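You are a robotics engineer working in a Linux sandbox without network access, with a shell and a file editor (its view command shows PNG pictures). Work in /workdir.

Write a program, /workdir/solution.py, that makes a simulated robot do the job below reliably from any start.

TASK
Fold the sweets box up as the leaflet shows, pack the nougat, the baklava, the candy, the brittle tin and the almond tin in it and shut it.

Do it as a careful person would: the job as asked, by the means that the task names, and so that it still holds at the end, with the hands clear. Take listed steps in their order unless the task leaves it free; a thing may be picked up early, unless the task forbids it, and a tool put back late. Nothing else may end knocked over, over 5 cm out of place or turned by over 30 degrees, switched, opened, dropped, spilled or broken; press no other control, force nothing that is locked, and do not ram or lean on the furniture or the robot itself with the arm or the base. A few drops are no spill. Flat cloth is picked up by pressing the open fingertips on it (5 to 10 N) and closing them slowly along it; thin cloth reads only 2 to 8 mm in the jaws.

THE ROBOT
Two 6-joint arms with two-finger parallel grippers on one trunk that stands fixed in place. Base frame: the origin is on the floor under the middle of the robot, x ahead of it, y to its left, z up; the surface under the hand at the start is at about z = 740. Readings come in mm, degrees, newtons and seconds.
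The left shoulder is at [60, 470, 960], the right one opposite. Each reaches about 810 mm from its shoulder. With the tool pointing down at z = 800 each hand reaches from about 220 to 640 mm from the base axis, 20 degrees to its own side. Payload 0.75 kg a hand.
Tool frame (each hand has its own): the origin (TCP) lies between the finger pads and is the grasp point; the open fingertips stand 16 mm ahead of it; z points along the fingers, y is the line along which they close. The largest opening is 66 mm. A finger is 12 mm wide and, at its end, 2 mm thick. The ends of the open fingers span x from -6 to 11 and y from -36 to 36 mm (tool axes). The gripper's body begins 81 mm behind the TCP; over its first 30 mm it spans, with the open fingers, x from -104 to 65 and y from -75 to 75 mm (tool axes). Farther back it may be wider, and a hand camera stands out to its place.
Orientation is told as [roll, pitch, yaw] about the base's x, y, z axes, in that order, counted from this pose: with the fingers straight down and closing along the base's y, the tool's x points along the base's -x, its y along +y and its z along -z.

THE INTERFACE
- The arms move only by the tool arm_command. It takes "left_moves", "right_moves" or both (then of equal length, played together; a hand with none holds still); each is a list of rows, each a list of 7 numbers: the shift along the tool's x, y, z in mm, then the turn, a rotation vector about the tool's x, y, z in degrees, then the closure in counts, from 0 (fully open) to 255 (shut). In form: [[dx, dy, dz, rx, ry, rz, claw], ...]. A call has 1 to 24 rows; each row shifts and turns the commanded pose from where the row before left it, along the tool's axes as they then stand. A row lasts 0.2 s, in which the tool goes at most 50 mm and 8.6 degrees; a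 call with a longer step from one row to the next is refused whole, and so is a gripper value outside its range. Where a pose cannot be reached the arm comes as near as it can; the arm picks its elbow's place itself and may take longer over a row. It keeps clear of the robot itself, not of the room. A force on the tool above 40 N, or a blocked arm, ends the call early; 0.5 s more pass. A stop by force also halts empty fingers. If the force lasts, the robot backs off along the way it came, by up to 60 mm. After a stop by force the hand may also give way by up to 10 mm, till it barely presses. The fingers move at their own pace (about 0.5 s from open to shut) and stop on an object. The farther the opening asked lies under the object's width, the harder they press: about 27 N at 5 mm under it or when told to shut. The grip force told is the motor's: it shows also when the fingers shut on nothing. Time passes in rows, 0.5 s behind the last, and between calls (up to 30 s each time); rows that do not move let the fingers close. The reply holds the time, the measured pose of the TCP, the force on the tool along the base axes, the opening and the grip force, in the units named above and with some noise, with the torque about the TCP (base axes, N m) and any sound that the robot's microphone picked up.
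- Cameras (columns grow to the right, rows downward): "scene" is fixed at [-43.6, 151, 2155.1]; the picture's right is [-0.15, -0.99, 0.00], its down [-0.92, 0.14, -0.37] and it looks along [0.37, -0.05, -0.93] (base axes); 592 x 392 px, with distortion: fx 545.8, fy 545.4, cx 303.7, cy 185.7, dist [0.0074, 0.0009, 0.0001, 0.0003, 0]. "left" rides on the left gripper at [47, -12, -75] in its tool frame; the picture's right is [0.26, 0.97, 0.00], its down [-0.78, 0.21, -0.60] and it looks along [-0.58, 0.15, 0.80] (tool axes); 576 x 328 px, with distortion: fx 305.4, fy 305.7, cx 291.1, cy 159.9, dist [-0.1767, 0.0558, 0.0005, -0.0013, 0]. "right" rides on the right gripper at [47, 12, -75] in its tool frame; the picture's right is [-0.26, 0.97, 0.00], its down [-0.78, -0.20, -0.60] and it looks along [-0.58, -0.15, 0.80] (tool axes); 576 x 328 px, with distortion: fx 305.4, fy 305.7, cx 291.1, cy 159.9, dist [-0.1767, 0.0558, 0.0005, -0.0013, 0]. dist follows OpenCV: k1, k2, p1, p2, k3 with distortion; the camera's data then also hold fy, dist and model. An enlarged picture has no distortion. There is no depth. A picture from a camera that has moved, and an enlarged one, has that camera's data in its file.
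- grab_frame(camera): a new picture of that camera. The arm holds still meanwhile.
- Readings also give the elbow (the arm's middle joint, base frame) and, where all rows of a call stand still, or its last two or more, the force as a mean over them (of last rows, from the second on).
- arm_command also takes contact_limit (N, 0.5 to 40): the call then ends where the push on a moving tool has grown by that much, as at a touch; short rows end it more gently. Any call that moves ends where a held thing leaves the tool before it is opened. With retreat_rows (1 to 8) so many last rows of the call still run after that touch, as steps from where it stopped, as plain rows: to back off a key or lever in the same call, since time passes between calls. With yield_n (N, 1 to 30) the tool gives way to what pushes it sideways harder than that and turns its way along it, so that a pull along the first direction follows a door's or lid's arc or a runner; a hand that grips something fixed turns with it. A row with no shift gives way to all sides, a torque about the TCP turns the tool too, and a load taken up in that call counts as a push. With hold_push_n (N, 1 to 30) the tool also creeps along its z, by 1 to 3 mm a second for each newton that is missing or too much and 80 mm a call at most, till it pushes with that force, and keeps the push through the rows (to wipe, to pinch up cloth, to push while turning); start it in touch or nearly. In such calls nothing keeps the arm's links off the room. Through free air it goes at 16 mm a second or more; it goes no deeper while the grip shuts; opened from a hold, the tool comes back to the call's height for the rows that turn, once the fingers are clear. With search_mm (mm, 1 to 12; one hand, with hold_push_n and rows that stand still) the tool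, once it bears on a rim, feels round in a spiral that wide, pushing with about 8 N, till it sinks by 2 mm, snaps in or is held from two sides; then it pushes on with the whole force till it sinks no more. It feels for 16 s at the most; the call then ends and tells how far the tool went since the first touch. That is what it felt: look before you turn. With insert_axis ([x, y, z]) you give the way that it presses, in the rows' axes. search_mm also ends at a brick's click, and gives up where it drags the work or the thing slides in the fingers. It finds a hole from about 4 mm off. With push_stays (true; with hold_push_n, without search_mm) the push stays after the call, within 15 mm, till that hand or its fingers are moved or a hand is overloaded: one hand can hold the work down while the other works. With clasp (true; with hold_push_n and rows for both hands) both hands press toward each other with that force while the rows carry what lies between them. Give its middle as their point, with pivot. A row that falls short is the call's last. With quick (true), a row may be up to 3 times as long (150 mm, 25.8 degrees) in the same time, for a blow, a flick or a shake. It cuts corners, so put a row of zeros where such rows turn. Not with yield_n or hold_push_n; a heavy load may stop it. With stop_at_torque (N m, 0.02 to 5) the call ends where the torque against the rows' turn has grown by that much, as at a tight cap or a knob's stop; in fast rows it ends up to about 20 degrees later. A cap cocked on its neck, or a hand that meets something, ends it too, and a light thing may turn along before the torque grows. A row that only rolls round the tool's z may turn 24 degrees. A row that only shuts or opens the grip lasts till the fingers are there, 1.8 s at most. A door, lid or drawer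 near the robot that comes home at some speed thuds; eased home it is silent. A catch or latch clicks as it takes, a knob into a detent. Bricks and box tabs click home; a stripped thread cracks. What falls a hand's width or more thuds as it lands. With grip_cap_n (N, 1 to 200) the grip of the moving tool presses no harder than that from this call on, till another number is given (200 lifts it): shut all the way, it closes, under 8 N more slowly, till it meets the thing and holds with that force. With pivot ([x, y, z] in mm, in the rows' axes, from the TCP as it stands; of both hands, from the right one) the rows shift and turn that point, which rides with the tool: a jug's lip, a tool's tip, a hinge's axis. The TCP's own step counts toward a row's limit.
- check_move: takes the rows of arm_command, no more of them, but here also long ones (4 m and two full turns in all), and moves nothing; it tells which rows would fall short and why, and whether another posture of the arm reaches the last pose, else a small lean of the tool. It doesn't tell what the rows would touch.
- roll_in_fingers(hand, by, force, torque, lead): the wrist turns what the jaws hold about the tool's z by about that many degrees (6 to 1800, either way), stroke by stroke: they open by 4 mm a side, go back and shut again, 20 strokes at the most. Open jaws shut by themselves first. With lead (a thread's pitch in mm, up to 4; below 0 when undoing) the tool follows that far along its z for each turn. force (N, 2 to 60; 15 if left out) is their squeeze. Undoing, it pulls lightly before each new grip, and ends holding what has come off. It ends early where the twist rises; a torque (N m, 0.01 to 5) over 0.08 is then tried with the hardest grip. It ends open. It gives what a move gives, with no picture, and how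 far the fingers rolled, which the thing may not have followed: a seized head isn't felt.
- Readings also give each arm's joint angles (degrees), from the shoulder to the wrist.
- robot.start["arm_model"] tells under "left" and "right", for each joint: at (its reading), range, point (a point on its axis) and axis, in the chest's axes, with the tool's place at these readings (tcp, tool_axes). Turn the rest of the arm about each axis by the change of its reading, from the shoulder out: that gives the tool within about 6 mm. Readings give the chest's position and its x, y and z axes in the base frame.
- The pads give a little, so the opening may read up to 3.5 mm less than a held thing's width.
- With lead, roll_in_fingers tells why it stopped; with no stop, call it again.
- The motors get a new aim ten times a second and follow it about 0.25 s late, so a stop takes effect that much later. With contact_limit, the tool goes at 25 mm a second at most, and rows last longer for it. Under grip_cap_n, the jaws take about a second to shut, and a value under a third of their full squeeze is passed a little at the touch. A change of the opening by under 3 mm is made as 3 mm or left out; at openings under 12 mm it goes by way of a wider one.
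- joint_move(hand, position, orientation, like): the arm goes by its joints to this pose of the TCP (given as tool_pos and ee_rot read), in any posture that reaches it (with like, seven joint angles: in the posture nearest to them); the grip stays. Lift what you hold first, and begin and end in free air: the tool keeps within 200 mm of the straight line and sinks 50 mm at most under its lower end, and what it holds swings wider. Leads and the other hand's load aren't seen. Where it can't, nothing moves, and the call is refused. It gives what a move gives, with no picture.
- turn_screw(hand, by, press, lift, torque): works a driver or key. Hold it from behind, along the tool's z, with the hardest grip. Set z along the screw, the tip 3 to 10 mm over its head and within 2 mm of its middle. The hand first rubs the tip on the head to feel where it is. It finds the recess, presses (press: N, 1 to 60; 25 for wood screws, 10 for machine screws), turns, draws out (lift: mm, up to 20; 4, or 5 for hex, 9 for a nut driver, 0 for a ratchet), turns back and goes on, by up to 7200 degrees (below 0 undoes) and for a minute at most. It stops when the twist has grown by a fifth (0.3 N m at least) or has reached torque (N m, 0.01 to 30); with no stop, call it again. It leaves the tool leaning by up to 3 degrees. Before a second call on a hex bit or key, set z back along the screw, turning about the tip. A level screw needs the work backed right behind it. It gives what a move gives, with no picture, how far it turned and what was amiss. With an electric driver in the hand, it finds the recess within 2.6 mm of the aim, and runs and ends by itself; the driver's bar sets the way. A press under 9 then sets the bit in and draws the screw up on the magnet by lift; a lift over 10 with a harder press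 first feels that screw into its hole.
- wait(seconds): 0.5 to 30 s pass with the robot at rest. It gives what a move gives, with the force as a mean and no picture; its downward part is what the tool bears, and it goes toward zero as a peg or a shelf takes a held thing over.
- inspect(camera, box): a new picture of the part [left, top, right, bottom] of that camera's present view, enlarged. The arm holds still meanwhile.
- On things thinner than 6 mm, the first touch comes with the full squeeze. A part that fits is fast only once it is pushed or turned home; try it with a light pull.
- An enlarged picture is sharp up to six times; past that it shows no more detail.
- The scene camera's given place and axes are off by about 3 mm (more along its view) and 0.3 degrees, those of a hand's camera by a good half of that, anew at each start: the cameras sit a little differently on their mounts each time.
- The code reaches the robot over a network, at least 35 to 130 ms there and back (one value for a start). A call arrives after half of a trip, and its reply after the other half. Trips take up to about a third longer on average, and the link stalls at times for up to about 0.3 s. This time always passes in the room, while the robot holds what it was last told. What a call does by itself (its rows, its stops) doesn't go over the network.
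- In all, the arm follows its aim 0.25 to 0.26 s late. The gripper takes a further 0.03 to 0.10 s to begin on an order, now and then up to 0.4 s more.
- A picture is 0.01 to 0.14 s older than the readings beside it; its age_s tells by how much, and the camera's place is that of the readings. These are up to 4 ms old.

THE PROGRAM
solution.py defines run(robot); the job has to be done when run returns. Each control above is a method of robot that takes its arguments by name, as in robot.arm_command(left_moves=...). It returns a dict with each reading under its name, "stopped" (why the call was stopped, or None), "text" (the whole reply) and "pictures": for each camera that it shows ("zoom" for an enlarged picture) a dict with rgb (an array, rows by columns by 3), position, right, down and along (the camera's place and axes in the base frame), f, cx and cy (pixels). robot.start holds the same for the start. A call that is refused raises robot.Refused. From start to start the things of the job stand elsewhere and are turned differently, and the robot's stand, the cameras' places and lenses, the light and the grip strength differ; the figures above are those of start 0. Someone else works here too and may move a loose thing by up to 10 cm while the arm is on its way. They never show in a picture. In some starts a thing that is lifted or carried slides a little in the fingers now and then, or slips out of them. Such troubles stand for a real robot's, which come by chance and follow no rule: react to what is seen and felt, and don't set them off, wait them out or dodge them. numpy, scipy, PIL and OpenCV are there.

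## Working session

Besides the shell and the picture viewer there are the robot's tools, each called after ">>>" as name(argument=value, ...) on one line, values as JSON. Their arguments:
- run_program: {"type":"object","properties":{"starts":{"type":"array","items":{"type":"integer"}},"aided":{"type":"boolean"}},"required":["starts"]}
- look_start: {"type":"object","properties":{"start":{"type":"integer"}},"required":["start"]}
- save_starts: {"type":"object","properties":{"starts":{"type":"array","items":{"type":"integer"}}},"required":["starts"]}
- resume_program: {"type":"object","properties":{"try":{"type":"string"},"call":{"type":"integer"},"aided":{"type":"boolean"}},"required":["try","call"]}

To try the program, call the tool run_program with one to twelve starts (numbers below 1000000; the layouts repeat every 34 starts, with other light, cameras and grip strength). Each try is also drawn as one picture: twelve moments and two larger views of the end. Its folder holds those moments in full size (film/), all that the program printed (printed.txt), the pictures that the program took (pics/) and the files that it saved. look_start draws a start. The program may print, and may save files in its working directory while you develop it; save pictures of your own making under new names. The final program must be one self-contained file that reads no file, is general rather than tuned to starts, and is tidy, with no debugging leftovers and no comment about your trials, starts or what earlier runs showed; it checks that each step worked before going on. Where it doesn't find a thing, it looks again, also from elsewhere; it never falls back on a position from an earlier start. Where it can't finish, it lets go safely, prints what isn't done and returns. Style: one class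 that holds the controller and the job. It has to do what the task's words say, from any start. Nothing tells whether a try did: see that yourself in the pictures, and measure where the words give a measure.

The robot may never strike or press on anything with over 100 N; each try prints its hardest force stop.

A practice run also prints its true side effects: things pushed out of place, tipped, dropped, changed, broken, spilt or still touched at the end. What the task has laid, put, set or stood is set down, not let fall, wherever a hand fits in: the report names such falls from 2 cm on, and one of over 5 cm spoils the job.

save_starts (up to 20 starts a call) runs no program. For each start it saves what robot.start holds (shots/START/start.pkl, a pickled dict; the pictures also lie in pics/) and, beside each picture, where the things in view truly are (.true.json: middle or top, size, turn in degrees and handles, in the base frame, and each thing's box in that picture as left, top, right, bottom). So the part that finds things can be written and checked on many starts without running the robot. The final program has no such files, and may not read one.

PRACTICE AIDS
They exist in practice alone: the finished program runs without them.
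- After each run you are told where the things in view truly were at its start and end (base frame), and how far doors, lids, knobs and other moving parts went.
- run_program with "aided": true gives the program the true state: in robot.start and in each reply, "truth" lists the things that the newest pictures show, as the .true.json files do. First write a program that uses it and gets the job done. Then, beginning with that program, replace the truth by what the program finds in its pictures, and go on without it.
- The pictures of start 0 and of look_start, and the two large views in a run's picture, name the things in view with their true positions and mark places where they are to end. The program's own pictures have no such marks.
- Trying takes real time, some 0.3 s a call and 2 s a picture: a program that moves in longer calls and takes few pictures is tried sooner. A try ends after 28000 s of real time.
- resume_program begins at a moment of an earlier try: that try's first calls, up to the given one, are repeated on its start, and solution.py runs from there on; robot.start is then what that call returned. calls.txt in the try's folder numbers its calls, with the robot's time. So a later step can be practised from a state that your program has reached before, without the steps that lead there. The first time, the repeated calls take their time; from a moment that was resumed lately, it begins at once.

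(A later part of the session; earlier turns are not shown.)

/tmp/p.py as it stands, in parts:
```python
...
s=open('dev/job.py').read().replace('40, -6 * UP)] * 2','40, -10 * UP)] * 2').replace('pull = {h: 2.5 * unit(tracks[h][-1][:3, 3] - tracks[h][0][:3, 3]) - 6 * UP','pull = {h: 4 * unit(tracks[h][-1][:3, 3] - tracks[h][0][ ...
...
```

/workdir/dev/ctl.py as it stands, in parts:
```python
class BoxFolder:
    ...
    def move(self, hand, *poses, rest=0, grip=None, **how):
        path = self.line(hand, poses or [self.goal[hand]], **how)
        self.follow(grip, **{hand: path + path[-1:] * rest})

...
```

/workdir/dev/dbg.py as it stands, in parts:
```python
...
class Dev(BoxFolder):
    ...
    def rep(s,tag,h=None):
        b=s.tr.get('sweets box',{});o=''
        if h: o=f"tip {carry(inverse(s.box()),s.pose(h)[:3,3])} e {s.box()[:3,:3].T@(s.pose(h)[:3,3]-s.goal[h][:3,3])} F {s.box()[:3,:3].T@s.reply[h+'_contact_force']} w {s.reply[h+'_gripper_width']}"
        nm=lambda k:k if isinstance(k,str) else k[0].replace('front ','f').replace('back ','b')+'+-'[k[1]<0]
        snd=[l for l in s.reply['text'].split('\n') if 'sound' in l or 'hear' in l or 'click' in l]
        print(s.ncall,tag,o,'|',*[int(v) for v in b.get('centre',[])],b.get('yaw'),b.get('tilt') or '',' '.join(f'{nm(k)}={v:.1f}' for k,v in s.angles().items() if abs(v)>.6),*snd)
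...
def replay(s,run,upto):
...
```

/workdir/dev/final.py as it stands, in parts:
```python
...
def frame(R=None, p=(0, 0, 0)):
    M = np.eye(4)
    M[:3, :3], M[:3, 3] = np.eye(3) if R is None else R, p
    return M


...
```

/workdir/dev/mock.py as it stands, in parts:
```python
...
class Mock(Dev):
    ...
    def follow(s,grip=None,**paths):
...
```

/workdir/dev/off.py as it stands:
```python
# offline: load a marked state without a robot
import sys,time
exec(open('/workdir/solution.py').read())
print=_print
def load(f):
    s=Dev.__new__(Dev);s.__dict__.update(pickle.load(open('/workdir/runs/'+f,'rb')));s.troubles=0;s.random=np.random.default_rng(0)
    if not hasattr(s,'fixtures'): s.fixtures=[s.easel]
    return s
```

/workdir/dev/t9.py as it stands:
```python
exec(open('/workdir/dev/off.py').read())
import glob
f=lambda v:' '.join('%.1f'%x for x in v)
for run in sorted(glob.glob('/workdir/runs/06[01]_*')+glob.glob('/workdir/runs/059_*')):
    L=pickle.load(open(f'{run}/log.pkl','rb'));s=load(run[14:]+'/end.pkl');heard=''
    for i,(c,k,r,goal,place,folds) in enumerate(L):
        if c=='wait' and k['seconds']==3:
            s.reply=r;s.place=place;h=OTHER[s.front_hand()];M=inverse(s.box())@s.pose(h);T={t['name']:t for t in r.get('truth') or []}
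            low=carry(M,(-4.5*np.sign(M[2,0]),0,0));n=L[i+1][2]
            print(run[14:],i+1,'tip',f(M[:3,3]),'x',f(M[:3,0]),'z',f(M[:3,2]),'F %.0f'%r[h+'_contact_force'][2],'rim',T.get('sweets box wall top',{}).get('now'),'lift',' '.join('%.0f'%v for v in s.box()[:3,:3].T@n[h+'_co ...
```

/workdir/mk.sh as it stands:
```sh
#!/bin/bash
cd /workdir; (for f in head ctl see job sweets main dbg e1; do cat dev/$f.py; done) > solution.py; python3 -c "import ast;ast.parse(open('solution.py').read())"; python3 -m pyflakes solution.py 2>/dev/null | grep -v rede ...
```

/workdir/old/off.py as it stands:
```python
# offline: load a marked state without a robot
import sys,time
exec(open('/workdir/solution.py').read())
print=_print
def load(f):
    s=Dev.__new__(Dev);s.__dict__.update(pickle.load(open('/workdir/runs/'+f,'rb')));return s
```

```bash
cd /workdir; cat dev/see.py
```

```text
    # ------------------------------------------------------------------ watching the box

    def close_up(self, name, points):
        """An enlarged picture of the part of a camera's view that holds the points."""
        picture = self.lenses[name]
        if name == "scene":
            camera = given_camera(picture)
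        else:
            camera = self.pose(name) @ frame(p=-TIP) @ self.mount[name]
        size = np.array(picture["rgb"].shape[1::-1], float)
        pixels = np.clip(project(picture, camera, points)[0], 0, size)
        half = size / 2 * np.clip(((np.ptp(pixels, axis=0) + 24) / size).max(), 1 / 5, 0.98)
        middle = np.clip((pixels.min(0) + pixels.max(0)) / 2, half, size - half)
        return self.look(name, np.r_[middle - half, middle + half].astype(int).tolist())

    def corners(self, folds):
        return np.vstack([carry(self.box() @ F, np.c_[PANELS[name][3], np.zeros(len(PANELS[name][3]))])
                          for name, F in panel_frames(folds).items()])

    def balance(self, views):
        """Learn from views of the flat blank what colour the card has in each camera."""
        face = carry(self.box(), [(x, y, CARD) for x in range(-60, 61, 20) for y in range(-180, 321, 20)])
        for name in self.white:
            colours = np.vstack([view["rgb"][tuple(np.int32(pixels[seen]).T[::-1])] for view in views
                                 if view["name"] == name for pixels, seen in [project(view, self.camera(view), face)]])
            colours = colours[(colours[:, 2] > 0.7 * colours[:, 0]) & (colours[:, 0] > 100)]
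            if len(colours) > 20:
                self.white[name] = np.percentile(colours, 60, axis=0)

    def prepare(self, view):
        """Add to a view its camera, its colours against those of the card, and where fingers hide the scene."""
        colour = cv2.GaussianBlur(view["rgb"].astype(np.float32), (0, 0), 0.6) + 1
        view["camera"] = self.camera(view)
        colour /= self.white[view["name"]]
        red, green, blue = np.moveaxis(colour, 2, 0)
        dark = np.uint8((colour.max(2) < 0.36) & (blue > 0.8 * red))
        hidden = cv2.dilate(cv2.erode(dark, np.ones((6, 6), np.uint8)), np.ones((13, 13), np.uint8))
        card = np.clip(np.minimum(green / red - 0.77, 1.2 - green / red) / 0.1, 0, 1)
        view.update(tone=colour @ np.float32((0.1, 0.4, 0.5)), card=card * np.clip((green - 0.12) / 0.15, 0, 1),
                    clear=1.0 - hidden, hsv=cv2.cvtColor(colour * CARD_TINT, cv2.COLOR_RGB2HSV))
        return view

    @staticmethod
    def shown(view, frames):
        """The edges that a view should show: their points on the blank, pixels, directions off the card, weights."""
        eye, R = view["camera"][:3, 3], frames[OWNER, :3, :3]
        side = np.sign(((eye - frames[:, :3, 3]) * frames[:, :3, 2]).sum(1))[:, None]
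        faces, lift = frames[:, :3, 2] * side, UP * CARD / 2 * side[OWNER]
        points = placed(frames, slice(None), POINTS + UP * CARD / 2)
        ray = (points - eye) / np.linalg.norm(points - eye, axis=1, keepdims=True)
        out = np.einsum("nij,nj->ni", R, NORMALS)
        along = np.cross(R[:, :, 2], out)
        aside = np.cross(along, ray) * -side[OWNER]
        aside /= np.linalg.norm(aside, axis=1, keepdims=True)
        behind, panel = first_hit(frames, eye, points + 3.5 * aside)
        steep, cut_face = -(faces[OWNER] * ray).sum(1), CUT * np.clip(-3 * (faces[OWNER] * aside).sum(1) - 0.6, 0, 1)
        flush = ((faces[panel] * faces[OWNER]).sum(1) > 0.9) & (behind * steep < 6)
        bare, over_card = np.isinf(behind), np.isfinite(behind) & (behind > 3) & ~flush
        weight = np.r_[(bare + 0.7 * over_card) * np.clip(8 * steep - 0.4, 0, 1), 0.7 * over_card * cut_face]
        keep = np.flatnonzero(weight > 0)
        index, sense = keep % len(OWNER), np.where(keep < len(OWNER), 1, -1)[:, None]
        local = POINTS[index] + UP * CARD / 2 + lift[index] * sense
        points = placed(frames, index, local)
        (pixels, ahead), (seen, _) = project(view, view["camera"], np.stack([points, points + along[index]]))
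        across = (ahead - pixels)[:, ::-1] * (-1, 1) * side[OWNER[index]] * sense
        length = np.linalg.norm(across, axis=1) + 1e-9
        return [part[seen] for part in (index, local, pixels, across / length[:, None], weight[keep] * length)]

    @staticmethod
    def edginess(view, pixels, across, span):
        """How sharply card ends at the pixels, and whether they are in plain sight."""
        def read(key, steps):
            at = np.float32(pixels + steps * span * across).reshape(-1, len(across), 2)
            return cv2.remap(view[key], at, None, cv2.INTER_LINEAR, borderMode=cv2.BORDER_REPLICATE)

        far_in, inner, outer, far_out = (read("tone", k) for k in (-3, -1, 1, 3))
        drop = inner - outer
        slope = np.minimum(abs(far_in - inner), abs(outer - far_out))
        strength = (np.maximum(drop, -0.5 * drop) - slope) / (0.4 + 0.6 * np.maximum(inner, outer))
        return np.maximum(strength, 0) * read("card", -1.5), read("clear", 0)

    def likeness(self, views, folds):
        """For each panel, how well it explains the views at these angles, and how much of it they should show."""
        frames, total = frames_at(self.place, folds), np.zeros((2, len(PANELS)))
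        for view in views:
            index, _, pixels, across, weight = self.shown(view, frames)
            if len(index):
                strength, clear = (part[0] for part in self.edginess(view, pixels, across, 1.5))
                shares = np.tanh(strength / 0.2), 1
                total += [np.bincount(OWNER[index], weight * clear * share, len(PANELS)) for share in shares]
        return total

    def shift_box(self, views, reach, step, turns):
        """Search round the box's place for where its edges fit best."""
        grid, best = np.arange(-reach, reach + 0.1, step), (-np.inf, None)
        shifts = np.array([(x, y, 0) for x, y in product(grid, grid)])
        for angle in turns:
            place, score = self.place + (0, 0, angle), -np.linalg.norm(shifts, axis=1) / 20
            frames = frames_at(place, self.folds)
            for view in views:
                index, local, _, across, weight = (part[::2] for part in self.shown(view, frames))
                if len(index):
                    pixels, seen = project(view, view["camera"], placed(frames, index, local) + shifts[:, None])
                    strength, clear = self.edginess(view, pixels, across, max(1.5, 0.55 * step))
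                    score = score + (weight * clear * seen * (np.tanh(strength / 0.3) - 0.2)).sum(1)
            best = max(best, (score.max(), place + shifts[score.argmax()]), key=lambda b: b[0])
        self.place = best[1]

    def try_angles(self, views, options):
        """Take the best of the options, each a change to the angles of some panels."""
        def merit(option):
            found, expected = self.likeness(views, {**self.folds, **option}).sum(1)
            return found - 0.35 * expected - min(12, sum(abs(a - self.folds[n]) for n, a in option.items()) / 2)

        self.folds.update(max([{}] + options, key=merit))

    def locked(self):
        return self.folds["front"] > 84 and self.folds["rim"] + self.folds["inner"] > 165

    def loose(self):
        """The panels whose angles are open: all but those that the locked front wall holds."""
        return [name for name in list(PANELS)[1:] if name == "front" or not (name in LOCKED and self.locked())]

    def refine(self, views, reach):
        """Fit place and angles to the edges within reach pixels."""
        names = [name for name in self.loose() if self.folds[name] or self.folds[PANELS[name][0]]]
        offsets, matches = np.arange(-reach, reach + 0.1, 0.5), []
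        for view in views:
            index, local, pixels, across, weight = self.shown(view, frames_at(self.place, self.folds))
            if len(index):
                strength, clear = self.edginess(view, pixels + offsets[:, None, None] * across, across, 1.0)
                likely = strength * np.exp(-(offsets / reach) ** 2 / 2)[:, None]
                i, k = np.arange(len(index)), likely[1:-1].argmax(0) + 1
                a, b, c = strength[k - 1, i], strength[k, i], strength[k + 1, i]
                at = offsets[k] + 0.5 * np.clip(0.5 * (a - c) / np.minimum(a - 2 * b + c, -1e-4), -1, 1)
                weight *= clear.min(0) * np.clip((b - 0.04) / 0.2, 0, 1) * (b >= np.maximum(a, c))
                matches.append((view, index, local, pixels + at[:, None] * across, across, np.sqrt(weight)))
        start = np.r_[self.place, [self.folds[name] for name in names], np.zeros(3 * len(matches))]
        scale = np.r_[10, 10, 5, np.full(len(names), 1.0), np.tile((0.04, 0.04, 0.1), len(matches))]

        def misfit(x):
            parts, frames = [(x - start) / scale], frames_at(x[:3], {**self.folds, **dict(zip(names, x[3:]))})
            for match, (*tilt, bloom) in zip(matches, x[3 + len(names):].reshape(-1, 3)):
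                view, index, local, pixels, across, weight = match
                seen = project(view, view["camera"] @ frame(spin((*tilt, 0))), placed(frames, index, local))[0]
                miss = ((seen - pixels) * across).sum(1) + bloom
                parts.append(weight * miss / (1 + (3 * miss / reach) ** 2) ** 0.35)
            return np.concatenate(parts)

        x = least_squares(misfit, start, x_scale=scale, max_nfev=6).x
        self.place, self.folds = x[:3], {**self.folds, **dict(zip(names, x[3:]))}

    def options(self, name):
        """The angles at which a panel, with those that hang on it, may be found."""
        if name == "front":
            return [{"front": a, "rim": b / 8, "inner": b} for a in range(0, 96, 4) for b in range(0, 130, 4)]
        if name == "back":
            return [{"back": a, "lid": b - a} for a in range(0, 100, 4) for b in np.arange(a - 9, a + 100, 1.5)]
        if name[0] == "side" and self.folds["front ear", name[1]] < 15:
            return [{name: a, ("front ear", name[1]): b, ("back ear", name[1]): b}
                    for a in range(0, 112, 2) for b in (0, -12, -24)]
        if name == "inner" and self.folds["front"] > 20:
            return [{"rim": a, "inner": b} for a in range(0, 96, 8) for b in range(0, 140, 4)]
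        return [{name: a} for a in range(-64 * ("ear" in name[0]), 126, 2)]

    def track(self, views, moved):
        """Bring place and angles up to date with the views; tells the share of the outline that fits."""
        self.shift_box(views, 6, 1.5, np.arange(-2, 2.1, 0.5))
        for name in set(moved) & set(self.loose()):
            self.try_angles(views, self.options(name))
        for reach in (5, 3):
            self.refine(views, reach)
        for number, name in enumerate(PANELS):
            found, expected = self.likeness(views, self.folds)[:, number]
            if name in self.loose() and name != "rim" and found < 0.55 * expected - 5:
                self.try_angles(views, self.options(name) if name != "lid" else self.options("back"))
        for reach in (4, 2.5):
            self.refine(views, reach)
        found, expected = self.likeness(views, self.folds).sum(1)
        return found / (expected + 1)

    def observe(self, moved=()):
        """Look at the box from four sides, and bring its place, its angles and the sweets' places up to date."""
        before, packed = self.place, [name for name, place in self.sweets.items() if self.in_box(place)]
        for enough in (0.42, 0.36, 0.3):
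            points, views = np.r_[self.corners(self.folds), self.corners({})], []
            for go in (self.come_clear, self.step_aside):
                go()
                views += [self.prepare(self.close_up(hand, points)) for hand in HANDS]
            self.views = views  #dev
            if self.locate(views, moved, enough):
                break
            moved = self.loose()
        else:
            raise Failed("the box cannot be made out")
        for name, last in self.sweets.items():
            place, miss = self.sight(views, name, 140)
            if miss < 1.9 and np.linalg.norm((place - last)[:2]) > 20:
                self.sweets[name] = place
            elif name in packed:
                self.sweets[name] = self.carried(last, before, self.place)

    def locate(self, views, moved, enough):
        """Find the box near its last place or else farther off; tells whether enough of its outline fits."""
        place, folds = self.place, self.folds
        best = (enough, place, folds)
        for reach, step, turns, doubt in ((15, 2.5, range(-5, 6), 0), (130, 6, range(-44, 45, 4), 0.07)):
            if best[0] < 0.5:
                self.place, self.folds = place, dict(folds)
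                self.shift_box(views, reach, step, turns)
                share = self.track(views, moved) - doubt
                print(f'  share {share:.2f}')  #dev
                best = max(best, (share, self.place, self.folds), key=lambda b: b[0])
        share, self.place, self.folds = best
        return share > enough

    def lies_flat(self, hand):
        """Whether a hand's camera shows the box on the table near its last place."""
        views, place = [self.prepare(self.close_up(hand, self.corners({})))], self.place
        self.shift_box(views, 24, 3, np.arange(-8, 8.1, 1))
        self.shift_box(views, 2, 1, (-0.5, 0, 0.5))
        found, expected = self.likeness(views, self.folds).sum(1)
        print(f'  flat {found / (expected + 1):.2f} {expected:.0f}', self.place - place)  #dev
        self.views = views; self.keep('flat', views=views, place=place, folds=dict(self.folds), sweets=dict(self.sweets))  #dev
        if found < 0.33 * expected:
            self.place = place
        return found >= 0.33 * expected
```

```bash
cd /workdir; cat dev/sweets.py
```

```text
    # ------------------------------------------------------------------ the sweets

    @staticmethod
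    def tinted(view, low, high, pale, dull, glare=False):
        """The pixels of a view that lie within a range of shades; where glare is allowed for, paler ones count too."""
        hue, saturation, value = np.moveaxis(view["hsv"], 2, 0)
        vivid = (saturation > pale) & (saturation + value / 2 > dull) | glare & (saturation > 0.09) & (value > 0.85)
        return cv2.medianBlur(np.uint8(((hue - low) % 360 < high - low) & vivid & (saturation * value > 0.085)), 3)

    def beside_box(self, view):
        """The pixels of a view that are well clear of the box."""
        frames, mask = frames_at(self.place, self.folds)[CHART[tuple(FACE.T)]], np.zeros_like(view["tone"], np.uint8)
        points = np.einsum("nij,nj->ni", frames[:, :3, 1::-1], FACE / 2 - 200) + frames[:, :3, 3]
        pixels, seen = project(view, view["camera"], points)
        mask[tuple(np.int32(pixels[seen]).T[::-1])] = 1
        return cv2.dilate(mask, np.ones((25, 25), np.uint8)) == 0

    def patch(self, view, name, spot, shadow):
        """How far a sweet's patch round a spot reaches in all directions, and the pixels to the mm there.

        What has less than a share (shadow) of the patch's brightness is only lit by the sweet, and is left out."""
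        size = view["f"] / ((spot - view["camera"][:3, 3]) @ view["camera"][:3, 2])
        mask, light = self.tinted(view, *SWEETS[name].shades, self.beside_box(view)), view["hsv"][..., 2]
        if mask.any():
            mask &= light > shadow * np.percentile(light[mask > 0], 60)
        found = np.argwhere(mask)[:, ::-1]
        found = found[np.linalg.norm(found - project(view, view["camera"], spot)[0], axis=1) < 58 * size]
        if size < 0 or len(found) < 400 * size ** 2:
            return None
        labels = cv2.connectedComponents(cv2.dilate(mask, None, iterations=int(2 * size)))[1][found[:, 1], found[:, 0]]
        return view, (found[labels == np.bincount(labels).argmax()] @ COMPASS).max(0), size

    def sight(self, views, name, reach=np.inf, height=0.0):
        """Where the views show a sweet within reach of its last place, and by how many mm its outline misses."""
        votes, sweet = 0, SWEETS[name]
        for view in views:
            pixels, seen = project(view, view["camera"], GROUND + (14 + height) * UP)
            shades = self.tinted(view, *sweet.shades, self.beside_box(view))
            tint = self.tinted(view, *sweet.mark) + 0.4 * (reach < np.inf) * shades
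            votes = votes + sample(tint, pixels) * seen
        votes = cv2.blur(votes, (7, 7)) - 2.5 * cv2.blur(votes, (25, 25))
        votes *= (cv2.blur(np.float32(self.bare), (25, 25)) > 0.35) & (GROUND[..., 0] < 800)
        for other, place in self.sweets.items():
            away = np.linalg.norm(GROUND[..., :2] - place[:2], axis=2)
            votes *= away < reach if other == name else away > 30 * (sweet.shades[0] < 0 > SWEETS[other].shades[0])
        spot = GROUND.reshape(-1, 3)[votes.argmax()]
        shadow = 0.55 if height else 0.27 * self.in_box(spot)
        patches = [p for view in views for p in [self.patch(view, name, spot + (12 + height) * UP, shadow)] if p]
        if votes.max() < 0.12 or not patches:
            return None, np.inf

        def misfit(place):
            points = carry(on_table(place, height or CARD * self.in_box(spot)), sweet_corners(name))
            miss = np.concatenate([((project(view, view["camera"], points)[0] @ COMPASS).max(0) - extent - 0.5) / size
                                   for view, extent, size in patches])
            return np.where(miss > 0, 1.5 * np.log1p(abs(miss) / 1.5), miss)

        yaws = (0,) if sweet.round else (0, 45, 90, 135)
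        fit = min((least_squares(misfit, (*spot[:2], yaw)) for yaw in yaws), key=lambda f: f.cost)
        return fit.x, np.sqrt(np.mean(fit.fun ** 2))

    @staticmethod
    def carried(place, before, after):
        """Where a thing comes to lie when what it lies on moves from before to after."""
        at = carry(on_table(after) @ inverse(on_table(before)), (*place[:2], TABLE))
        return np.r_[at[:2], place[2] + after[2] - before[2]]

    def hand_for(self, name):
        """The hand on whose side a sweet lies; between the arms, the one on whose side it belongs."""
        y = self.sweets[name][1] if name in self.sweets else 0
        return "left" if y + 150 * np.sign(SWEETS[name].slot[1]) > 0 else "right"

    def look_down(self, hand, spot, distance, tries=0):
        """A view of a spot on the table, from as nearly above it as the hand can take one."""
        things, other = self.standing(self.folds) + self.lying(), self.balls(OTHER[hand])

        def merit(M):
            slack = self.slack(hand, [M])
            balls = hand_balls(hand, M, OPEN) if slack > 0 else None
            room = -99 if balls is None else min(self.room(balls, things), room_between(balls, other) - 10)
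            steep = -(M @ self.mount[hand])[2, 2]
            return min(2 * slack, room, 16) + 12 * steep - abs(self.solve(hand, M)[5]) / 40 + self.whim(tries)

        M = max((self.viewpoint(hand, np.r_[spot[:2], TABLE + 15], distance, lean(*angles))
                 for angles in product(range(0, 360, 30), (0, 15, 30), (0, 90, 180, 270))), key=merit)
        self.travel(hand, M, OPEN)
        self.move(hand, rest=1)
        return self.prepare(self.look(hand))

    def search(self, name, views=()):
        """Find a sweet: in the views given, in the scene camera's, then all over the table from the hands."""
        own = self.hand_for(name)
        spots = [(own, 400, 380), (own, 580, 330), (own, 420, 0), (own, 330, 520), (own, 560, 520), (own, 600, 130),
                 (OTHER[own], 400, 380), (OTHER[own], 580, 330), (OTHER[own], 450, 540)]
        looks = [lambda: views, lambda: [self.prepare(self.look("scene"))]]
        looks += [lambda h=h, x=x, y=y: [self.look_down(h, (x, y * SIDE[h]), 360)] for h, x, y in spots]
        for look in looks:
            for view in look():
                place, miss = self.sight([view], name)
                if miss < 2.1:
                    print('found', name, view['name'], place, round(miss, 1))  #dev
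                    self.sweets[name] = place
                    return
        raise Failed(f"the {name} is nowhere to be seen")

    def examine(self, name):
        """Take a close look at a sweet, wherever it has got to."""
        for tries in range(6):
            last = self.sweets[name]
            view = self.look_down(self.hand_for(name), last, 200, tries)
            place, miss = self.sight([view], name, 150)
            self.seen_sweet(view, name, place, miss)  #dev
            if miss < 3.5:
                self.sweets[name] = place
                if np.linalg.norm((place - last)[:2]) < 25:
                    return
            elif place is None or tries:
                self.search(name)
        raise Failed(f"the {name} cannot be made out")

    def grips(self, name, place, tilt, turns, things):
        """Ways to have the fingers on a sweet at a place, as (merit, pose), best first."""
        sweet, hand, found = SWEETS[name], self.hand_for(name), []
        height = (CARD if self.in_box(place) else 0) + 7 + 4.5 * abs(sin(tilt))
        for yaw in range(0, 360, 15) if sweet.round else turns:
            R = turn(2, yaw) @ turn(0, tilt) @ axes(-UP, (1, 0, 0))
            M = on_table(place) @ frame(R, R[:, 2] * (6, 6, 0) + height * UP)
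            poses = [M, M @ frame(p=(0, 0, -30)), M @ frame(p=(0, 0, -65))]
            slack = self.slack(hand, poses + [frame(p=22 * UP) @ M])
            if slack > 1.5:
                opening = sweet.size[yaw // 90 % 2] + (5 if self.in_box(place) else 10)
                room = min(self.room(hand_balls(hand, X, opening), things) for X in poses)
                roll = abs(self.solve(hand, M)[5])
                found.append((min(2 * slack, 2 * room, 16) + min(room, 30) / 10 - roll / 100, M, opening))
        return sorted(found, key=lambda o: -o[0])

    def in_box(self, place):
        return abs(carry(inverse(self.box()), (*place[:2], TABLE))).max() < 84

    def transfer_plan(self, name, goal, turns):
        """The best way to take a sweet to a goal, as (merit, pose at the pick, pose at the goal, opening)."""
        things, best = self.standing(self.folds) + self.lying(name), (-np.inf, None, None, None)
        for twist, tilt, across in product((0, 12, -12, 20, -20), sorted(range(-48, 49, 8), key=abs), turns):
            cost = abs(tilt) / 8 + abs(twist) / 4 - across / 45
            if best[0] > 19 - cost or twist and (best[0] > 5 or SWEETS[name].round):
                continue
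            picks, drops = (self.grips(name, place, tilt, (across, across + 180), things)
                            for place in (self.sweets[name] + (0, 0, twist), goal))
            if picks and drops:
                merit = min(picks[0][0], drops[0][0]) - cost + self.whim()
                best = max(best, (merit, picks[0][1], drops[0][1], drops[0][2]), key=lambda b: b[0])
        return best

    def free_spots(self, name, zone):
        """Places on the bare table, clear of the zone and the other sweets, nearest first."""
        hand = self.hand_for(name)
        bare = cv2.distanceTransform(self.bare, cv2.DIST_L2, 5) * GRID[1]
        spots = [np.array([x, y * SIDE[hand]], float) for x in range(300, 600, 25) for y in range(250, 560, 25)]
        spots = [p for p in spots if bare[int(p[0] / GRID[1]), int((p[1] + 750) / GRID[1])] > 55
                 and cv2.pointPolygonTest(zone, tuple(p), True) < -85
                 and all(np.linalg.norm(p - q[:2]) > 95 for n, q in self.sweets.items() if n != name)]
        return sorted(spots, key=lambda p: np.linalg.norm(p - self.sweets[name][:2]) + abs(p[0] - 440))

    def zone(self, places):
        """The ground that the flat blank covers at the places."""
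        rim = np.array([e[1] for e in self.edges])
        return cv2.convexHull(np.float32(np.vstack([carry(on_table(p), rim)[:, :2] for p in places])))

    def set_aside(self, name, zone):
        """Move a sweet to a free spot, turned so that it is easy to pack."""
        self.examine(name)
        for enough, spot in product((4, -2), self.free_spots(name, zone)[:12:3]):
            if self.transfer_plan(name, (*spot, 90), (0, 90))[0] > enough:
                return self.transfer(name, np.r_[spot, 90], (0, 90))
        raise Failed(f"there is no place to put the {name} aside")

    def correction(self, name, hand, expected, height=0.0):
        """The move that takes a sweet from where it should be to where the hand's camera sees it, if it does."""
        self.sweets[name] = expected
        view = self.prepare(self.look(hand))
        place, miss = self.sight([view], name, 40 if height else 130, height)
        self.seen_sweet(view, name, place, miss, height)  #dev
        if miss > 3:
            return None
        twist = 0 if SWEETS[name].round else wrap(2 * (place[2] - expected[2])) / 2
        return on_table(np.r_[place[:2], expected[2] + twist]) @ inverse(on_table(expected))

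    def pick_up(self, name, pick, opening):
        """Close the fingers on a sweet and lift it; after some trouble, a sweet that is hard to see is felt for."""
        hand = self.hand_for(name)
        self.travel(hand, pick @ frame(p=(0, 0, -60)), opening, lowest=60)
        self.move(hand, pick @ frame(p=(0, 0, -32)), step=12, rest=1)
        shift = self.correction(name, hand, self.sweets[name])
        if shift is None and self.troubles:
            shift = np.eye(4)
        if shift is None or abs((shift @ pick - pick) * (60, 60, 60, 1)).max() > 14:
            raise Failed(f"the {name} is not where it was")
        pick = shift @ pick
        self.move(hand, pick @ frame(p=(0, 0, -20)), step=8)
        self.settle(hand)
        self.move(hand, pick, step=6)
        for _ in range(4):
            self.move(hand, opening=0, grip=6, rest=5)
            if self.reply[hand + "_finger_force"] > 3:
                break
        self.rep(f'grip {self.reply[hand + "_finger_force"]}', hand)
        self.move(hand, frame(p=12 * UP) @ pick, pick @ frame(p=(0, 0, -40)), step=10)

    def set_down(self, name, hand, goal, drop, opening):
        """Carry the held sweet to a goal, allow for how it sits in the fingers, and let go once it lies there."""
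        above = frame(p=8 * UP) @ drop @ frame(p=(0, 0, -60 if self.in_box(goal) else -25))
        if self.width(hand) > 25:
            self.travel(hand, above, 0, lowest=45, load=name)
        if self.width(hand) < 25:
            raise Failed(f"the {name} slipped out")
        self.move(hand, frame(p=26 * UP) @ drop, step=10, rest=1)
        self.settle(hand)
        shift = self.correction(name, hand, np.array(goal, float), 26 + CARD * self.in_box(goal))
        if shift is not None and abs((shift @ drop - drop) * (60, 60, 60, 1)).max() < 20:
            drop = inverse(shift) @ drop
            self.move(hand, frame(p=22 * UP) @ drop, step=3)
        self.move(hand, drop, step=5)
        self.move(hand, drop, force=-2 * UP)
        self.rep('set', hand)
        self.move(hand, opening=opening, force=-1 * UP, grip=200, rest=1)
        self.move(hand, frame(p=15 * UP) @ drop, above, step=10)

    def transfer(self, name, goal, turns):
        """Pick a sweet up and set it down at a goal, or else back where it was."""
        hand, origin = self.hand_for(name), self.sweets[name]
        merit, pick, drop, opening = self.transfer_plan(name, goal, turns)
        print('transfer', name, round(merit, 1), pick is not None and pick[:3, 2], drop is not None and drop[:3, 2])  #dev
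        if merit < -5:
            raise Failed(f"the {name} cannot be reached")
        self.pick_up(name, pick, opening if self.in_box(origin) else OPEN)
        try:
            self.set_down(name, hand, goal, drop, opening)
        except Failed:
            if self.opening(hand) == 0 and self.width(hand) > 25:
                self.set_down(name, hand, origin, pick, opening)
            raise
```

```bash
cd /workdir; ls runs | tail -30; ls runs/061_start71 runs/061_start71/film; grep -n "" runs/061_start71/o.txt | tail -30 | cut -c1-260; python3 dev/tc.py 061_start71 355 376 | cut -c1-260
```

```text
059_start12
059_start13
059_start35
059_start36
059_start40
059_start7
059_start8
059_start9
060_start16
060_start17
060_start20
060_start21
060_start22
060_start45
060_start48
060_start49
060_start52
060_start53
061_start23
061_start68
061_start69
061_start70
061_start71
061_start72
061_start73
061_start74
061_start82
061_start85
061_start86
061_start89
runs/061_start71:
bare.png
calls.txt
ears.pkl
end.pkl
film
film.png
left_side.pkl
log.pkl
o.txt
pics
printed.txt
right_side.pkl
seen.pkl
solution.py
step1.pkl
step2.pkl
step3.pkl
v.txt

runs/061_start71/film:
00_0s.png
01_34s.png
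02_61s.png
03_92s.png
04_118s.png
05_175s.png
06_218s.png
07_311s.png
08_397s.png
09_564s.png
10_689s.png
11_771s.png
85:367 press 24 click, click w 9.4 tip [-50.8 -77.5  52.8] e [ 0.1  1.6 -2.9] F [ 0.5 -2.2 23. ] w 0.0 | 410 -68 742 2.0  inner=99.5 front=90.4 rim=80.9 fear+=89.9 fear-=89.9 side-=88.9 side+=88.9 bear-=-1.0
86:  share 0.03
87:  share -0.04
88:  share 0.03
89:  share -0.04
90:  share 0.03
91:  share -0.05
92:398 SEE [407.2 -64.5   1.8] err [ -83.7 -235.3  158.9] front=90(90) rim=80(72) inner=99(107) side+=83(89) side-=80(89)
93:Traceback (most recent call last):
94:  File "solution.py", line 2041, in work
95:    step()
96:    ~~~~^^
97:  File "solution.py", line 1972, in fold_front
98:    self.work_on("front", self.roll_over)
99:    ~~~~~~~~~~~~^^^^^^^^^^^^^^^^^^^^^^^^^
100:  File "solution.py", line 1928, in work_on
101:    self.attempt(action, *arguments, moved=[name])
102:    ~~~~~~~~~~~~^^^^^^^^^^^^^^^^^^^^^^^^^^^^^^^^^^
103:  File "solution.py", line 1902, in attempt
104:    self.observe(moved)
105:    ~~~~~~~~~~~~^^^^^^^
106:  File "solution.py", line 2100, in observe
107:    try: BoxFolder.observe(s,moved)
108:         ~~~~~~~~~~~~~~~~~^^^^^^^^^
109:  File "solution.py", line 1042, in observe
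110:    raise Failed("the box cannot be made out")
111:<run_path>.Failed: the box cannot be made out
112:
113:Stopped, because the box cannot be made out. Not done: the front wall, the back wall and the lid, packing, shutting.
114:MARK end call 402 t 771.3 real 1006
355 arm_ R6 [23 -73 28] z[0 0 -10] F[-4 -3 5] w26 | 409 -71 741 2 t0 inner=114 rim=31 front=89 fear+=90 fear-=90 side-=85   
356 arm_ L9 [-1 58 67] z[-0 -6 -8] F[3 -3 -2] w66 | 409 -67 741 2 t0 rim=47 fear+=90 fear-=90 side+=87   
357 arm_ R5 [23 -77 26] z[0 0 -10] F[-0 2 7] w9 | 409 -67 742 2 t0 fear+=90 fear-=90 side+=88   
358 arm_ R5 [23 -77 26] z[0 0 -10] F[-1 2 6] w9 | 409 -67 742 2 t0 fear+=90 fear-=90 side+=88   
359 arm_ L18 [-72 -63 115] z[6 -4 -7] F[-0 -1 1] w0 | 409 -67 742 2 t0 fear+=90 fear-=90 side+=88 side-=88   
360 arm_ L5 [-50 -78 64] z[6 -4 -7] F[-2 6 2] w0 | 409 -67 742 2 t0 fear+=90 fear-=90 side-=88 side+=88   
361 arm_ L1 [-50 -79 63] z[6 -4 -7] F[-0 4 2] w0 | 409 -67 742 2 t0 fear+=90 fear-=90 side-=88 side+=88   
362 arm_ L4 [-51 -79 56] z[6 -4 -7] F[-1 4 9] w0 | 409 -68 742 2 t1 fear+=90 fear-=90 side-=88 side+=88   
363 arm_ L3 [-51 -79 55] z[6 -4 -7] F[1 -2 13] w0 | 409 -68 742 2 t0 fear+=90 fear-=90 side-=88 side+=88   
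364 arm_ L4 [-51 -78 54] z[6 -4 -7] F[1 1 18] w0 | 409 -68 742 2 t0 inner=113 rim=67 fear+=90 fear-=90 side-=88 side+=88   
365 arm_ R6 [24 -82 24] z[0 0 -10] F[-3 -0 2] w9 | 410 -68 742 2 t0 inner=108 rim=72 fear+=90 fear-=90 side-=88 side+=88   
366 arm_ L4 [-51 -77 53] z[6 -4 -7] F[1 -2 23] w0 | 410 -68 742 2 t0 inner=101 rim=80 fear+=90 fear-=90 side-=89 side+=89   click, click
367 arm_ R6 [24 -82 23] z[-0 0 -10] F[1 2 4] w9 | 410 -68 742 2 t0 inner=100 rim=81 fear+=90 fear-=90 side-=89 side+=89   
368 wait L0 [-51 -77 52] z[6 -4 -7] F[1 -1 24] w0 R0 [24 -82 23] z[-0 0 -10] F[0 3 4] w9 | 410 -68 742 2 t0 inner=97 rim=84 fear+=90 fear-=90 side-=89 side+=89   
369 arm_ L9 [-63 -55 96] z[6 -3 -7] F[8 -12 -11] w0 | 387 -52 771 -4 t17 fear+=90 fear-=90 inner=98 rim=83 side-=89 side+=89   
370 arm_ R3 [23 -84 22] z[-0 0 -10] F[-2 1 2] w28 | 376 -57 779 -5 t19 side-=89 side+=89   
371 arm_ R5 [25 -84 82] z[-0 -0 -10] F[-1 0 -2] w27 | 374 -59 782 -5 t19 side-=89 side+=89   
372 arm_ R10 [-86 -152 273] z[0 1 -10] F[3 3 -0] w27 | 373 -59 782 -5 t19 side-=89 side+=89   
373 arm_ R2 [-85 -151 261] z[0 1 -10] F[1 -0 2] w66 | 373 -60 782 -5 t19 side-=89 side+=89   
374 arm_ L19 [-72 243 267] z[0 -1 -10] F[3 -3 -1] w0 | 405 115 955 -115 t51 rim=75 inner=104 side-=89 side+=89   
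375 arm_ L2 [-74 243 259] z[0 -1 -10] F[3 -3 1] w66 | 435 128 945 -115 t51 rim=75 inner=104 side-=89 side+=89   
```

```bash
cd /workdir; python3 dev/t9.py | cut -c1-170; cat dev/tc.py; cat dev/off.py
```

```text
059_start10 436 tip -64.6 -78.1 55.0 x -0.8 -0.7 0.0 z 0.4 -0.4 -0.8 F 22 rim 79.6 lift 3 -7 -2 [-2]
059_start11 391 tip -51.3 -78.4 55.5 x 0.5 0.9 0.0 z 0.6 -0.4 -0.7 F 26 rim 77.7 lift 0 -6 -2 []
059_start11 412 tip -51.0 -78.8 55.2 x -0.5 -0.9 -0.0 z 0.6 -0.4 -0.7 F 28 rim 79.7 lift 2 -6 -2 [-2]
059_start12 412 tip -65.0 -77.8 54.4 x -0.8 -0.6 0.0 z 0.4 -0.4 -0.8 F 17 rim 79.6 lift 1 -6 -2 [-1]
059_start13 538 tip -66.2 -77.2 54.2 x -0.8 -0.6 -0.0 z 0.4 -0.4 -0.8 F 29 rim 83.8 lift 2 -6 -1 [-2]
059_start35 463 tip -65.3 -77.0 54.1 x -0.8 -0.7 -0.0 z 0.4 -0.4 -0.8 F 28 rim 81.0 lift 2 -5 -1 [-1]
059_start36 421 tip -65.3 -77.5 54.0 x -0.8 -0.7 -0.0 z 0.4 -0.4 -0.8 F 23 rim 81.2 lift 3 -6 -2 [-2]
059_start40 350 tip -66.6 -77.5 54.0 x -0.8 -0.6 0.0 z 0.3 -0.5 -0.8 F 16 rim 79.5 lift 2 -6 -0 [-1]
059_start7 468 tip -65.0 -78.3 53.7 x -0.8 -0.6 -0.0 z 0.4 -0.4 -0.8 F 22 rim 83.1 lift 3 -7 -1 [-2]
059_start8 400 tip -65.9 -79.2 55.1 x -0.8 -0.6 0.0 z 0.3 -0.4 -0.8 F 17 rim 79.9 lift 2 -7 -3 [-1]
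059_start9 523 tip -65.1 -78.8 54.6 x -0.8 -0.7 0.0 z 0.4 -0.4 -0.8 F 22 rim 80.5 lift 1 -5 -1 [-2]
060_start16 473 tip -65.6 -78.0 55.2 x -0.8 -0.6 -0.0 z 0.4 -0.4 -0.8 F 16 rim 79.7 lift 2 -6 -2 [-1]
060_start17 464 tip -65.4 -78.8 55.1 x -0.7 -0.7 0.0 z 0.4 -0.4 -0.8 F 17 rim 79.9 lift 2 -5 -2 [-1]
060_start20 382 tip -65.5 -79.0 53.6 x -0.8 -0.6 0.0 z 0.4 -0.4 -0.8 F 20 rim 79.9 lift 3 -5 -1 [-1]
060_start21 411 tip -65.8 -79.7 53.9 x -0.8 -0.7 0.0 z 0.4 -0.4 -0.8 F 21 rim 82.2 lift 1 -6 -1 [-2]
060_start22 368 tip -66.1 -78.7 54.1 x -0.7 -0.7 -0.0 z 0.4 -0.4 -0.8 F 17 rim 80.1 lift 2 -6 -1 [-1]
060_start45 380 tip -65.3 -78.0 55.1 x -0.8 -0.7 -0.0 z 0.4 -0.4 -0.8 F 22 rim 81.7 lift 2 -6 -2 [-2]
060_start48 388 tip 65.3 -78.6 54.8 x 0.8 -0.6 -0.0 z -0.4 -0.4 -0.8 F 18 rim 79.7 lift -2 -6 -2 [-1]
060_start49 457 tip 64.3 -76.8 54.5 x 0.7 -0.7 0.0 z -0.4 -0.4 -0.8 F 29 rim 76.6 lift -3 -6 -2 []
060_start49 472 tip 65.4 -77.5 54.2 x 0.7 -0.7 0.0 z -0.4 -0.4 -0.8 F 21 rim 79.7 lift -2 -6 -1 [-1]
060_start52 394 tip 64.7 -78.0 53.6 x 0.8 -0.6 -0.0 z -0.4 -0.4 -0.8 F 17 rim 80.1 lift -2 -6 -2 [-1]
060_start53 430 tip 66.1 -77.3 52.8 x 0.8 -0.7 0.0 z -0.4 -0.4 -0.8 F 31 rim 87.5 lift -2 -6 -2 [-2]
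061_start23 463 tip -64.5 -78.9 55.5 x -0.8 -0.6 -0.0 z 0.4 -0.4 -0.8 F 29 rim 81.6 lift 2 -6 -1 [-1]
061_start68 453 tip -64.5 -76.6 53.6 x -0.7 -0.7 0.0 z 0.4 -0.4 -0.8 F 19 rim 79.4 lift 3 -5 -1 [-2]
061_start69 429 tip -50.2 -78.5 54.1 x 0.5 0.9 -0.0 z 0.6 -0.3 -0.7 F 30 rim 83.6 lift 2 -5 -2 [-1]
061_start70 454 tip -65.3 -79.7 53.9 x -0.7 -0.7 -0.0 z 0.4 -0.4 -0.8 F 24 rim 82.3 lift 2 -5 -1 [-2]
061_start71 368 tip -51.0 -77.3 52.4 x -0.5 -0.9 0.0 z 0.6 -0.4 -0.7 F 24 rim 83.6 lift 8 -12 -11 [-2]
061_start72 394 tip -65.7 -77.2 53.7 x -0.8 -0.6 0.0 z 0.4 -0.4 -0.8 F 28 rim 80.8 lift 1 -6 -2 [-2]
061_start73 391 tip -64.7 -80.2 55.7 x -0.8 -0.7 0.0 z 0.4 -0.4 -0.8 F 17 rim 79.9 lift 3 -7 -2 [-1]
061_start74 324 tip -64.0 -77.5 54.7 x -0.8 -0.6 -0.0 z 0.4 -0.6 -0.7 F 23 rim 79.6 lift 1 -5 -2 [-1]
061_start82 381 tip 65.4 -78.6 55.3 x 0.8 -0.6 0.0 z -0.4 -0.5 -0.8 F 22 rim 79.6 lift -2 -6 -0 [-2]
061_start85 436 tip -66.2 -77.6 53.2 x -0.8 -0.6 0.0 z 0.4 -0.4 -0.8 F 22 rim 80.6 lift 2 -6 -1 [-2]
061_start86 468 tip 65.6 -77.5 53.4 x 0.7 -0.7 0.0 z -0.4 -0.4 -0.8 F 18 rim 80.7 lift -2 -6 -1 [-1]
061_start89 473 tip -65.5 -78.9 54.3 x -0.8 -0.6 0.0 z 0.4 -0.4 -0.8 F 18 rim 80.3 lift 1 -6 -2 [-1]
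# tc.py RUN FROM TO : the calls with hand poses (box frame), forces and the truth
exec(open('/workdir/dev/off.py').read())
run,a,b=sys.argv[1],int(sys.argv[2]),int(sys.argv[3]);s=load(run+'/end.pkl');L=pickle.load(open(f'/workdir/runs/{run}/log.pkl','rb'));off=s.ncall-len(L)
nm=lambda k:k if isinstance(k,str) else k[0].replace('front ','f').replace('back ','b')+'+-'[k[1]<0]
f=lambda v:' '.join('%.0f'%x for x in v)
for i in range(a,b+1):
    c,k,r,goal,place,folds=L[i-1-off]
    if 'left_tool_pos' not in r or c in('grab_frame','inspect'): continue
    s.reply=r;s.place=place;o=f"{i} {c[:4]}"
    for h in HANDS:
        if h+'_moves' in k or c!='arm_command' or len(sys.argv)>4:
            M=inverse(s.box())@s.pose(h);o+=f" {h[0].upper()}{len(k.get(h+'_moves',[]))} [{f(M[:3,3])}] z[{f(10*M[:3,2])}] F[{f(s.box()[:3,:3].T@r[h+'_contact_force'])}] w{r[h+'_gripper_width']:.0f}"
    T={t['name']:t for t in r.get('truth') or []};B=T.get('sweets box')
    if B: o+=f" | {f(B['centre'])} {B['yaw']:.0f} t{B.get('tilt')}"
    o+=' '+' '.join(f"{nm(SHORT[n[11:]])}={t['now']:.0f}" for n,t in T.items() if 'now' in t and abs(t['now']-folds[SHORT[n[11:]]])>4)
    o+=' '+' '.join(f"{n[:4]}[{f(t['centre'])} y{t['yaw']:.0f} t{t['tilt']}]" for n,t in T.items() if n in os.environ.get('N',''))
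    print(o,(r['stopped'] or '')[:60],r.get('heard') or '')
# offline: load a marked state without a robot
import sys,time
exec(open('/workdir/solution.py').read())
print=_print
def load(f):
    s=Dev.__new__(Dev);s.__dict__.update(pickle.load(open('/workdir/runs/'+f,'rb')));s.troubles=0;s.random=np.random.default_rng(0)
    if not hasattr(s,'fixtures'): s.fixtures=[s.easel]
    return s
```

```bash
cd /workdir; cat > dev/e1.py <<'E'
STATE='061_start71/ears.pkl';FIRST=0
def exp(s):
    replay(s,'061_start71',368)
    hand,other='right','left';s.push[other]=np.array([0,0,-24.,0]);s.push[hand]=np.zeros(3)
    s.rep('start',other);s.rep('start',hand)
    P=s.goal[other]
    s.follow(**{other:[(P,0,s.push[other]*k) for k in (0.6,0.3,0)]});s.rep('eased',other)
    for d in (3,6,10,15,20,30):
        s.move(other,P@frame(p=(0,0,-d)),step=3);s.rep(f'back {d}',other);s.rep('   holder',hand)
E
./mk.sh
```

```text
(no output)
```

>>> resume_program(try="061_start71", call=368, aided=true)

```text
start 71: the program ran to its end; ended at 647 s after 7 calls; force stops 1, the hardest at 40 N; side effects: gift box front is still touched; gift box roll is still touched; gift box inner is still touched; picture: runs/062_start71/film.png
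truly, at the start (base frame, mm): sweets box middle [423.0, -103.0, 741.0], turned 21.0 degrees; nougat middle [331.0, 434.0, 750.0], turned 170.0 degrees; sweets box inside top [422.0, -101.0, 743.0], turned 21.0 degrees; baklava middle [628.0, 374.0, 750.0], turned 176.0 degrees; candy middle [586.0, 287.0, 750.0], turned -53.0 degrees; brittle tin middle [580.0, -418.0, 750.0], turned 142.0 degrees; almond tin middle [492.0, -411.0, 750.0], turned 4.0 degrees; sweets box lid flap middle [311.0, 189.0, 741.0], turned to 0.0 degrees (shut 90.0, open 0.0); sweets box left side middle [321.0, -142.0, 741.0], turned to 0.0 degrees (shut 90.0, open 0.0); sweets box right lid wing middle [438.0, 135.0, 741.0], turned to 0.0 degrees (shut 90.0, open 0.0); sweets box left front ear middle [360.0, -244.0, 741.0], turned to -0.0 degrees (shut 90.0, open 0.0); sweets box front wall middle [462.0, -205.0, 741.0], turned to -0.0 degrees (shut 90.0, open 0.0); sweets box lid middle [347.0, 96.0, 741.0], turned to -0.0 degrees (shut 90.0, open 0.0); sweets box wall top middle [472.0, -231.0, 741.0], turned to -0.0 degrees (shut 90.0, open 0.0); sweets box inner wall middle [482.0, -258.0, 741.0], turned to -0.0 degrees (shut 90.0, open 0.0); sweets box left back ear middle [282.0, -40.0, 741.0], turned to 0.0 degrees (shut 90.0, open 0.0)
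truly, at the end (base frame, mm): sweets box middle [396.0, -58.0, 751.0], turned -2.0 degrees; nougat middle [331.0, 434.0, 750.0], turned 170.0 degrees; baklava middle [628.0, 374.0, 750.0], turned 176.0 degrees; candy middle [586.0, 287.0, 750.0], turned -53.0 degrees; brittle tin middle [580.0, -418.0, 750.0], turned 142.0 degrees; almond tin middle [492.0, -411.0, 750.0], turned 4.0 degrees; sweets box inner wall middle [397.0, -136.0, 777.0], turned to 91.9 degrees (shut 90.0, open 0.0); sweets box front wall middle [397.0, -142.0, 776.0], turned to 89.8 degrees (shut 90.0, open 0.0); sweets box wall top middle [400.0, -139.0, 801.0], turned to 88.6 degrees (shut 90.0, open 0.0); sweets box left side middle [316.0, -55.0, 786.0], turned to 89.2 degrees (shut 90.0, open 0.0); sweets box right side middle [483.0, -61.0, 766.0], turned to 89.2 degrees (shut 90.0, open 0.0); sweets box back wall middle [400.0, 51.0, 752.0], turned to 2.0 degrees (shut 90.0, open 0.0); sweets box right back ear middle [487.0, 48.0, 766.0], turned to -0.9 degrees (shut 90.0, open 0.0); sweets box left lid wing middle [306.0, 161.0, 768.0], turned to 0.3 degrees (shut 90.0, open 0.0); sweets box lid middle [404.0, 155.0, 756.0], turned to 0.2 degrees (shut 90.0, open 0.0); sweets box right lid wing middle [502.0, 155.0, 745.0], turned to 0.8 degrees (shut 90.0, open 0.0)
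truly, parts that move: sweets box lid flap turns from 90 (shut) to 0 (open) degrees: 0 at the start, 0 to 0.2 on the way, 0.2 at the end; sweets box left side turns from 90 (shut) to 0 (open) degrees: 0 at the start, 0 to 139.7 on the way, 89.2 at the end; sweets box right lid wing turns from 90 (shut) to 0 (open) degrees: 0 at the start, 0 to 0.8 on the way, 0.8 at the end; sweets box left front ear turns from 90 (shut) to 0 (open) degrees: -0 at the start, -10.6 to 139 on the way, 89.6 at the end; sweets box front wall turns from 90 (shut) to 0 (open) degrees: -0 at the start, -0.2 to 90.8 on the way, 89.8 at the end; sweets box lid turns from 90 (shut) to 0 (open) degrees: -0 at the start, -0.1 to 0.2 on the way, 0.2 at the end; sweets box wall top turns from 90 (shut) to 0 (open) degrees: -0 at the start, -0.1 to 89.7 on the way, 88.6 at the end; sweets box inner wall turns from 90 (shut) to 0 (open) degrees: -0 at the start, -0 to 123.2 on the way, 91.9 at the end
```

```bash
cd /workdir; cut -c1-220 runs/062_start71/o.txt; ls runs/062_start71/film
```

```text
368 start tip [-51.  -77.4  52.3] e [-0.   1.6 -3.3] F [ 0.7 -2.2 22.5] w 0.0 | 410 -68 742 2.0  inner=96.9 front=90.4 rim=83.6 fear+=89.9 fear-=89.9 side-=89.0 side+=89.0 bear-=-1.0
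368 start tip [ 23.8 -81.8  23.1] e [-1.2  2.6  0.9] F [0.5 2.5 3.3] w 9.4 | 410 -68 742 2.0  inner=96.9 front=90.4 rim=83.6 fear+=89.9 fear-=89.9 side-=89.0 side+=89.0 bear-=-1.0
369 eased tip [-50.9 -77.9  52.2] e [ 0.1  1.2 -3.5] F [-0.7  0.9  0. ] w 0.0 | 410 -69 742 2.0  inner=90.9 front=90.0 rim=89.7 fear+=89.6 fear-=89.6 side-=89.2 side+=89.2 bear-=-1.0
370 back 3 tip [-51.1 -77.8  52.3] e [ 1.7  0.1 -5.5] F [ 4.7 -9.2 -3.1] w 0.0 | 410 -69 741 2.0  inner=90.9 front=90.1 rim=89.7 fear+=89.7 fear-=89.7 side-=89.2 side+=89.2 bear-=-1.0
370    holder tip [ 23.9 -83.2  22.4] e [-1.1  1.2  0.2] F [-0.5  2.4  4.9] w 9.4 | 410 -69 741 2.0  inner=90.9 front=90.1 rim=89.7 fear+=89.7 fear-=89.7 side-=89.2 side+=89.2 bear-=-1.0
371 back 6 tip [-52.8 -75.2  52.5] e [ 1.8  1.6 -7.5] F [  3.9 -10.5  -4.3] w 0.0 | 409 -67 742 1.0  inner=90.9 front=90.1 rim=89.7 fear+=89.7 fear-=89.7 side-=89.2 side+=89.2 bear-=-1.0
371    holder tip [ 22.2 -81.   22.2] e [-2.8  3.5  0. ] F [-0.5  4.2  3.3] w 9.4 | 409 -67 742 1.0  inner=90.9 front=90.1 rim=89.7 fear+=89.7 fear-=89.7 side-=89.2 side+=89.2 bear-=-1.0
372 back 10 tip [-54.3 -73.4  53.2] e [ 2.7  2.  -9.6] F [  5.6 -10.4  -6.5] w 0.0 | 407 -65 742 1.0  inner=90.9 front=90.1 rim=89.7 fear+=89.7 fear-=89.7 side-=89.2 side+=89.2 bear-=-1.0
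372    holder tip [ 20.7 -79.4  22.4] e [-4.3  5.   0.2] F [-0.1  4.5  4.6] w 9.4 | 407 -65 742 1.0  inner=90.9 front=90.1 rim=89.7 fear+=89.7 fear-=89.7 side-=89.2 side+=89.2 bear-=-1.0
373 back 15 tip [-56.8 -70.   55.8] e [  3.2   3.5 -10.5] F [  5.4 -11.7  -7.1] w 0.0 | 404 -62 744 1.0 1 inner=90.9 front=90.2 fear+=89.7 rim=89.7 fear-=89.7 side-=89.2 side+=89.2 bear-=-1.0
373    holder tip [ 18.3 -76.5  22.1] e [-6.7  8.  -0.1] F [-1.6  5.7  5. ] w 9.7 | 404 -62 744 1.0 1 inner=90.9 front=90.2 fear+=89.7 rim=89.7 fear-=89.7 side-=89.2 side+=89.2 bear-=-1.0
374 back 20 tip [-58.3 -67.8  58.5] e [  4.7   3.8 -11.3] F [  5.9 -11.   -5.8] w 0.0 | 403 -61 745 0.0 3 inner=90.9 front=90.2 fear+=89.7 rim=89.7 fear-=89.7 side-=89.2 side+=89.2 bear-=-1.0 back=0.7
374    holder tip [ 17.  -74.9  22.2] e [-8.   9.5  0. ] F [-1.6  6.   4.4] w 9.7 | 403 -61 745 0.0 3 inner=90.9 front=90.2 fear+=89.7 rim=89.7 fear-=89.7 side-=89.2 side+=89.2 bear-=-1.0 back=0.7
375 back 30 tip [-62.9 -63.8  68.4] e [ 6.1  4.1 -8.5] F [ 5.5 -9.5 -4.7] w 0.0 | 397 -58 751 -2.0 7 fear+=89.6 inner=91.9 front=89.8 rim=88.6 fear-=89.6 side-=89.2 side+=89.2 bear-=-1.0 back=2.0
375    holder tip [ 14.5 -73.3  21.6] e [-10.5  11.1  -0.6] F [-3.   5.6  3. ] w 10.1 | 397 -58 751 -2.0 7 fear+=89.6 inner=91.9 front=89.8 rim=88.6 fear-=89.6 side-=89.2 side+=89.2 bear-=-1.0 back=2.0
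MARK end call 375 t 647.1 real 476
00_0s.png
01_28s.png
02_61s.png
03_85s.png
04_111s.png
05_141s.png
06_195s.png
07_250s.png
08_311s.png
09_397s.png
10_533s.png
11_647s.png
```

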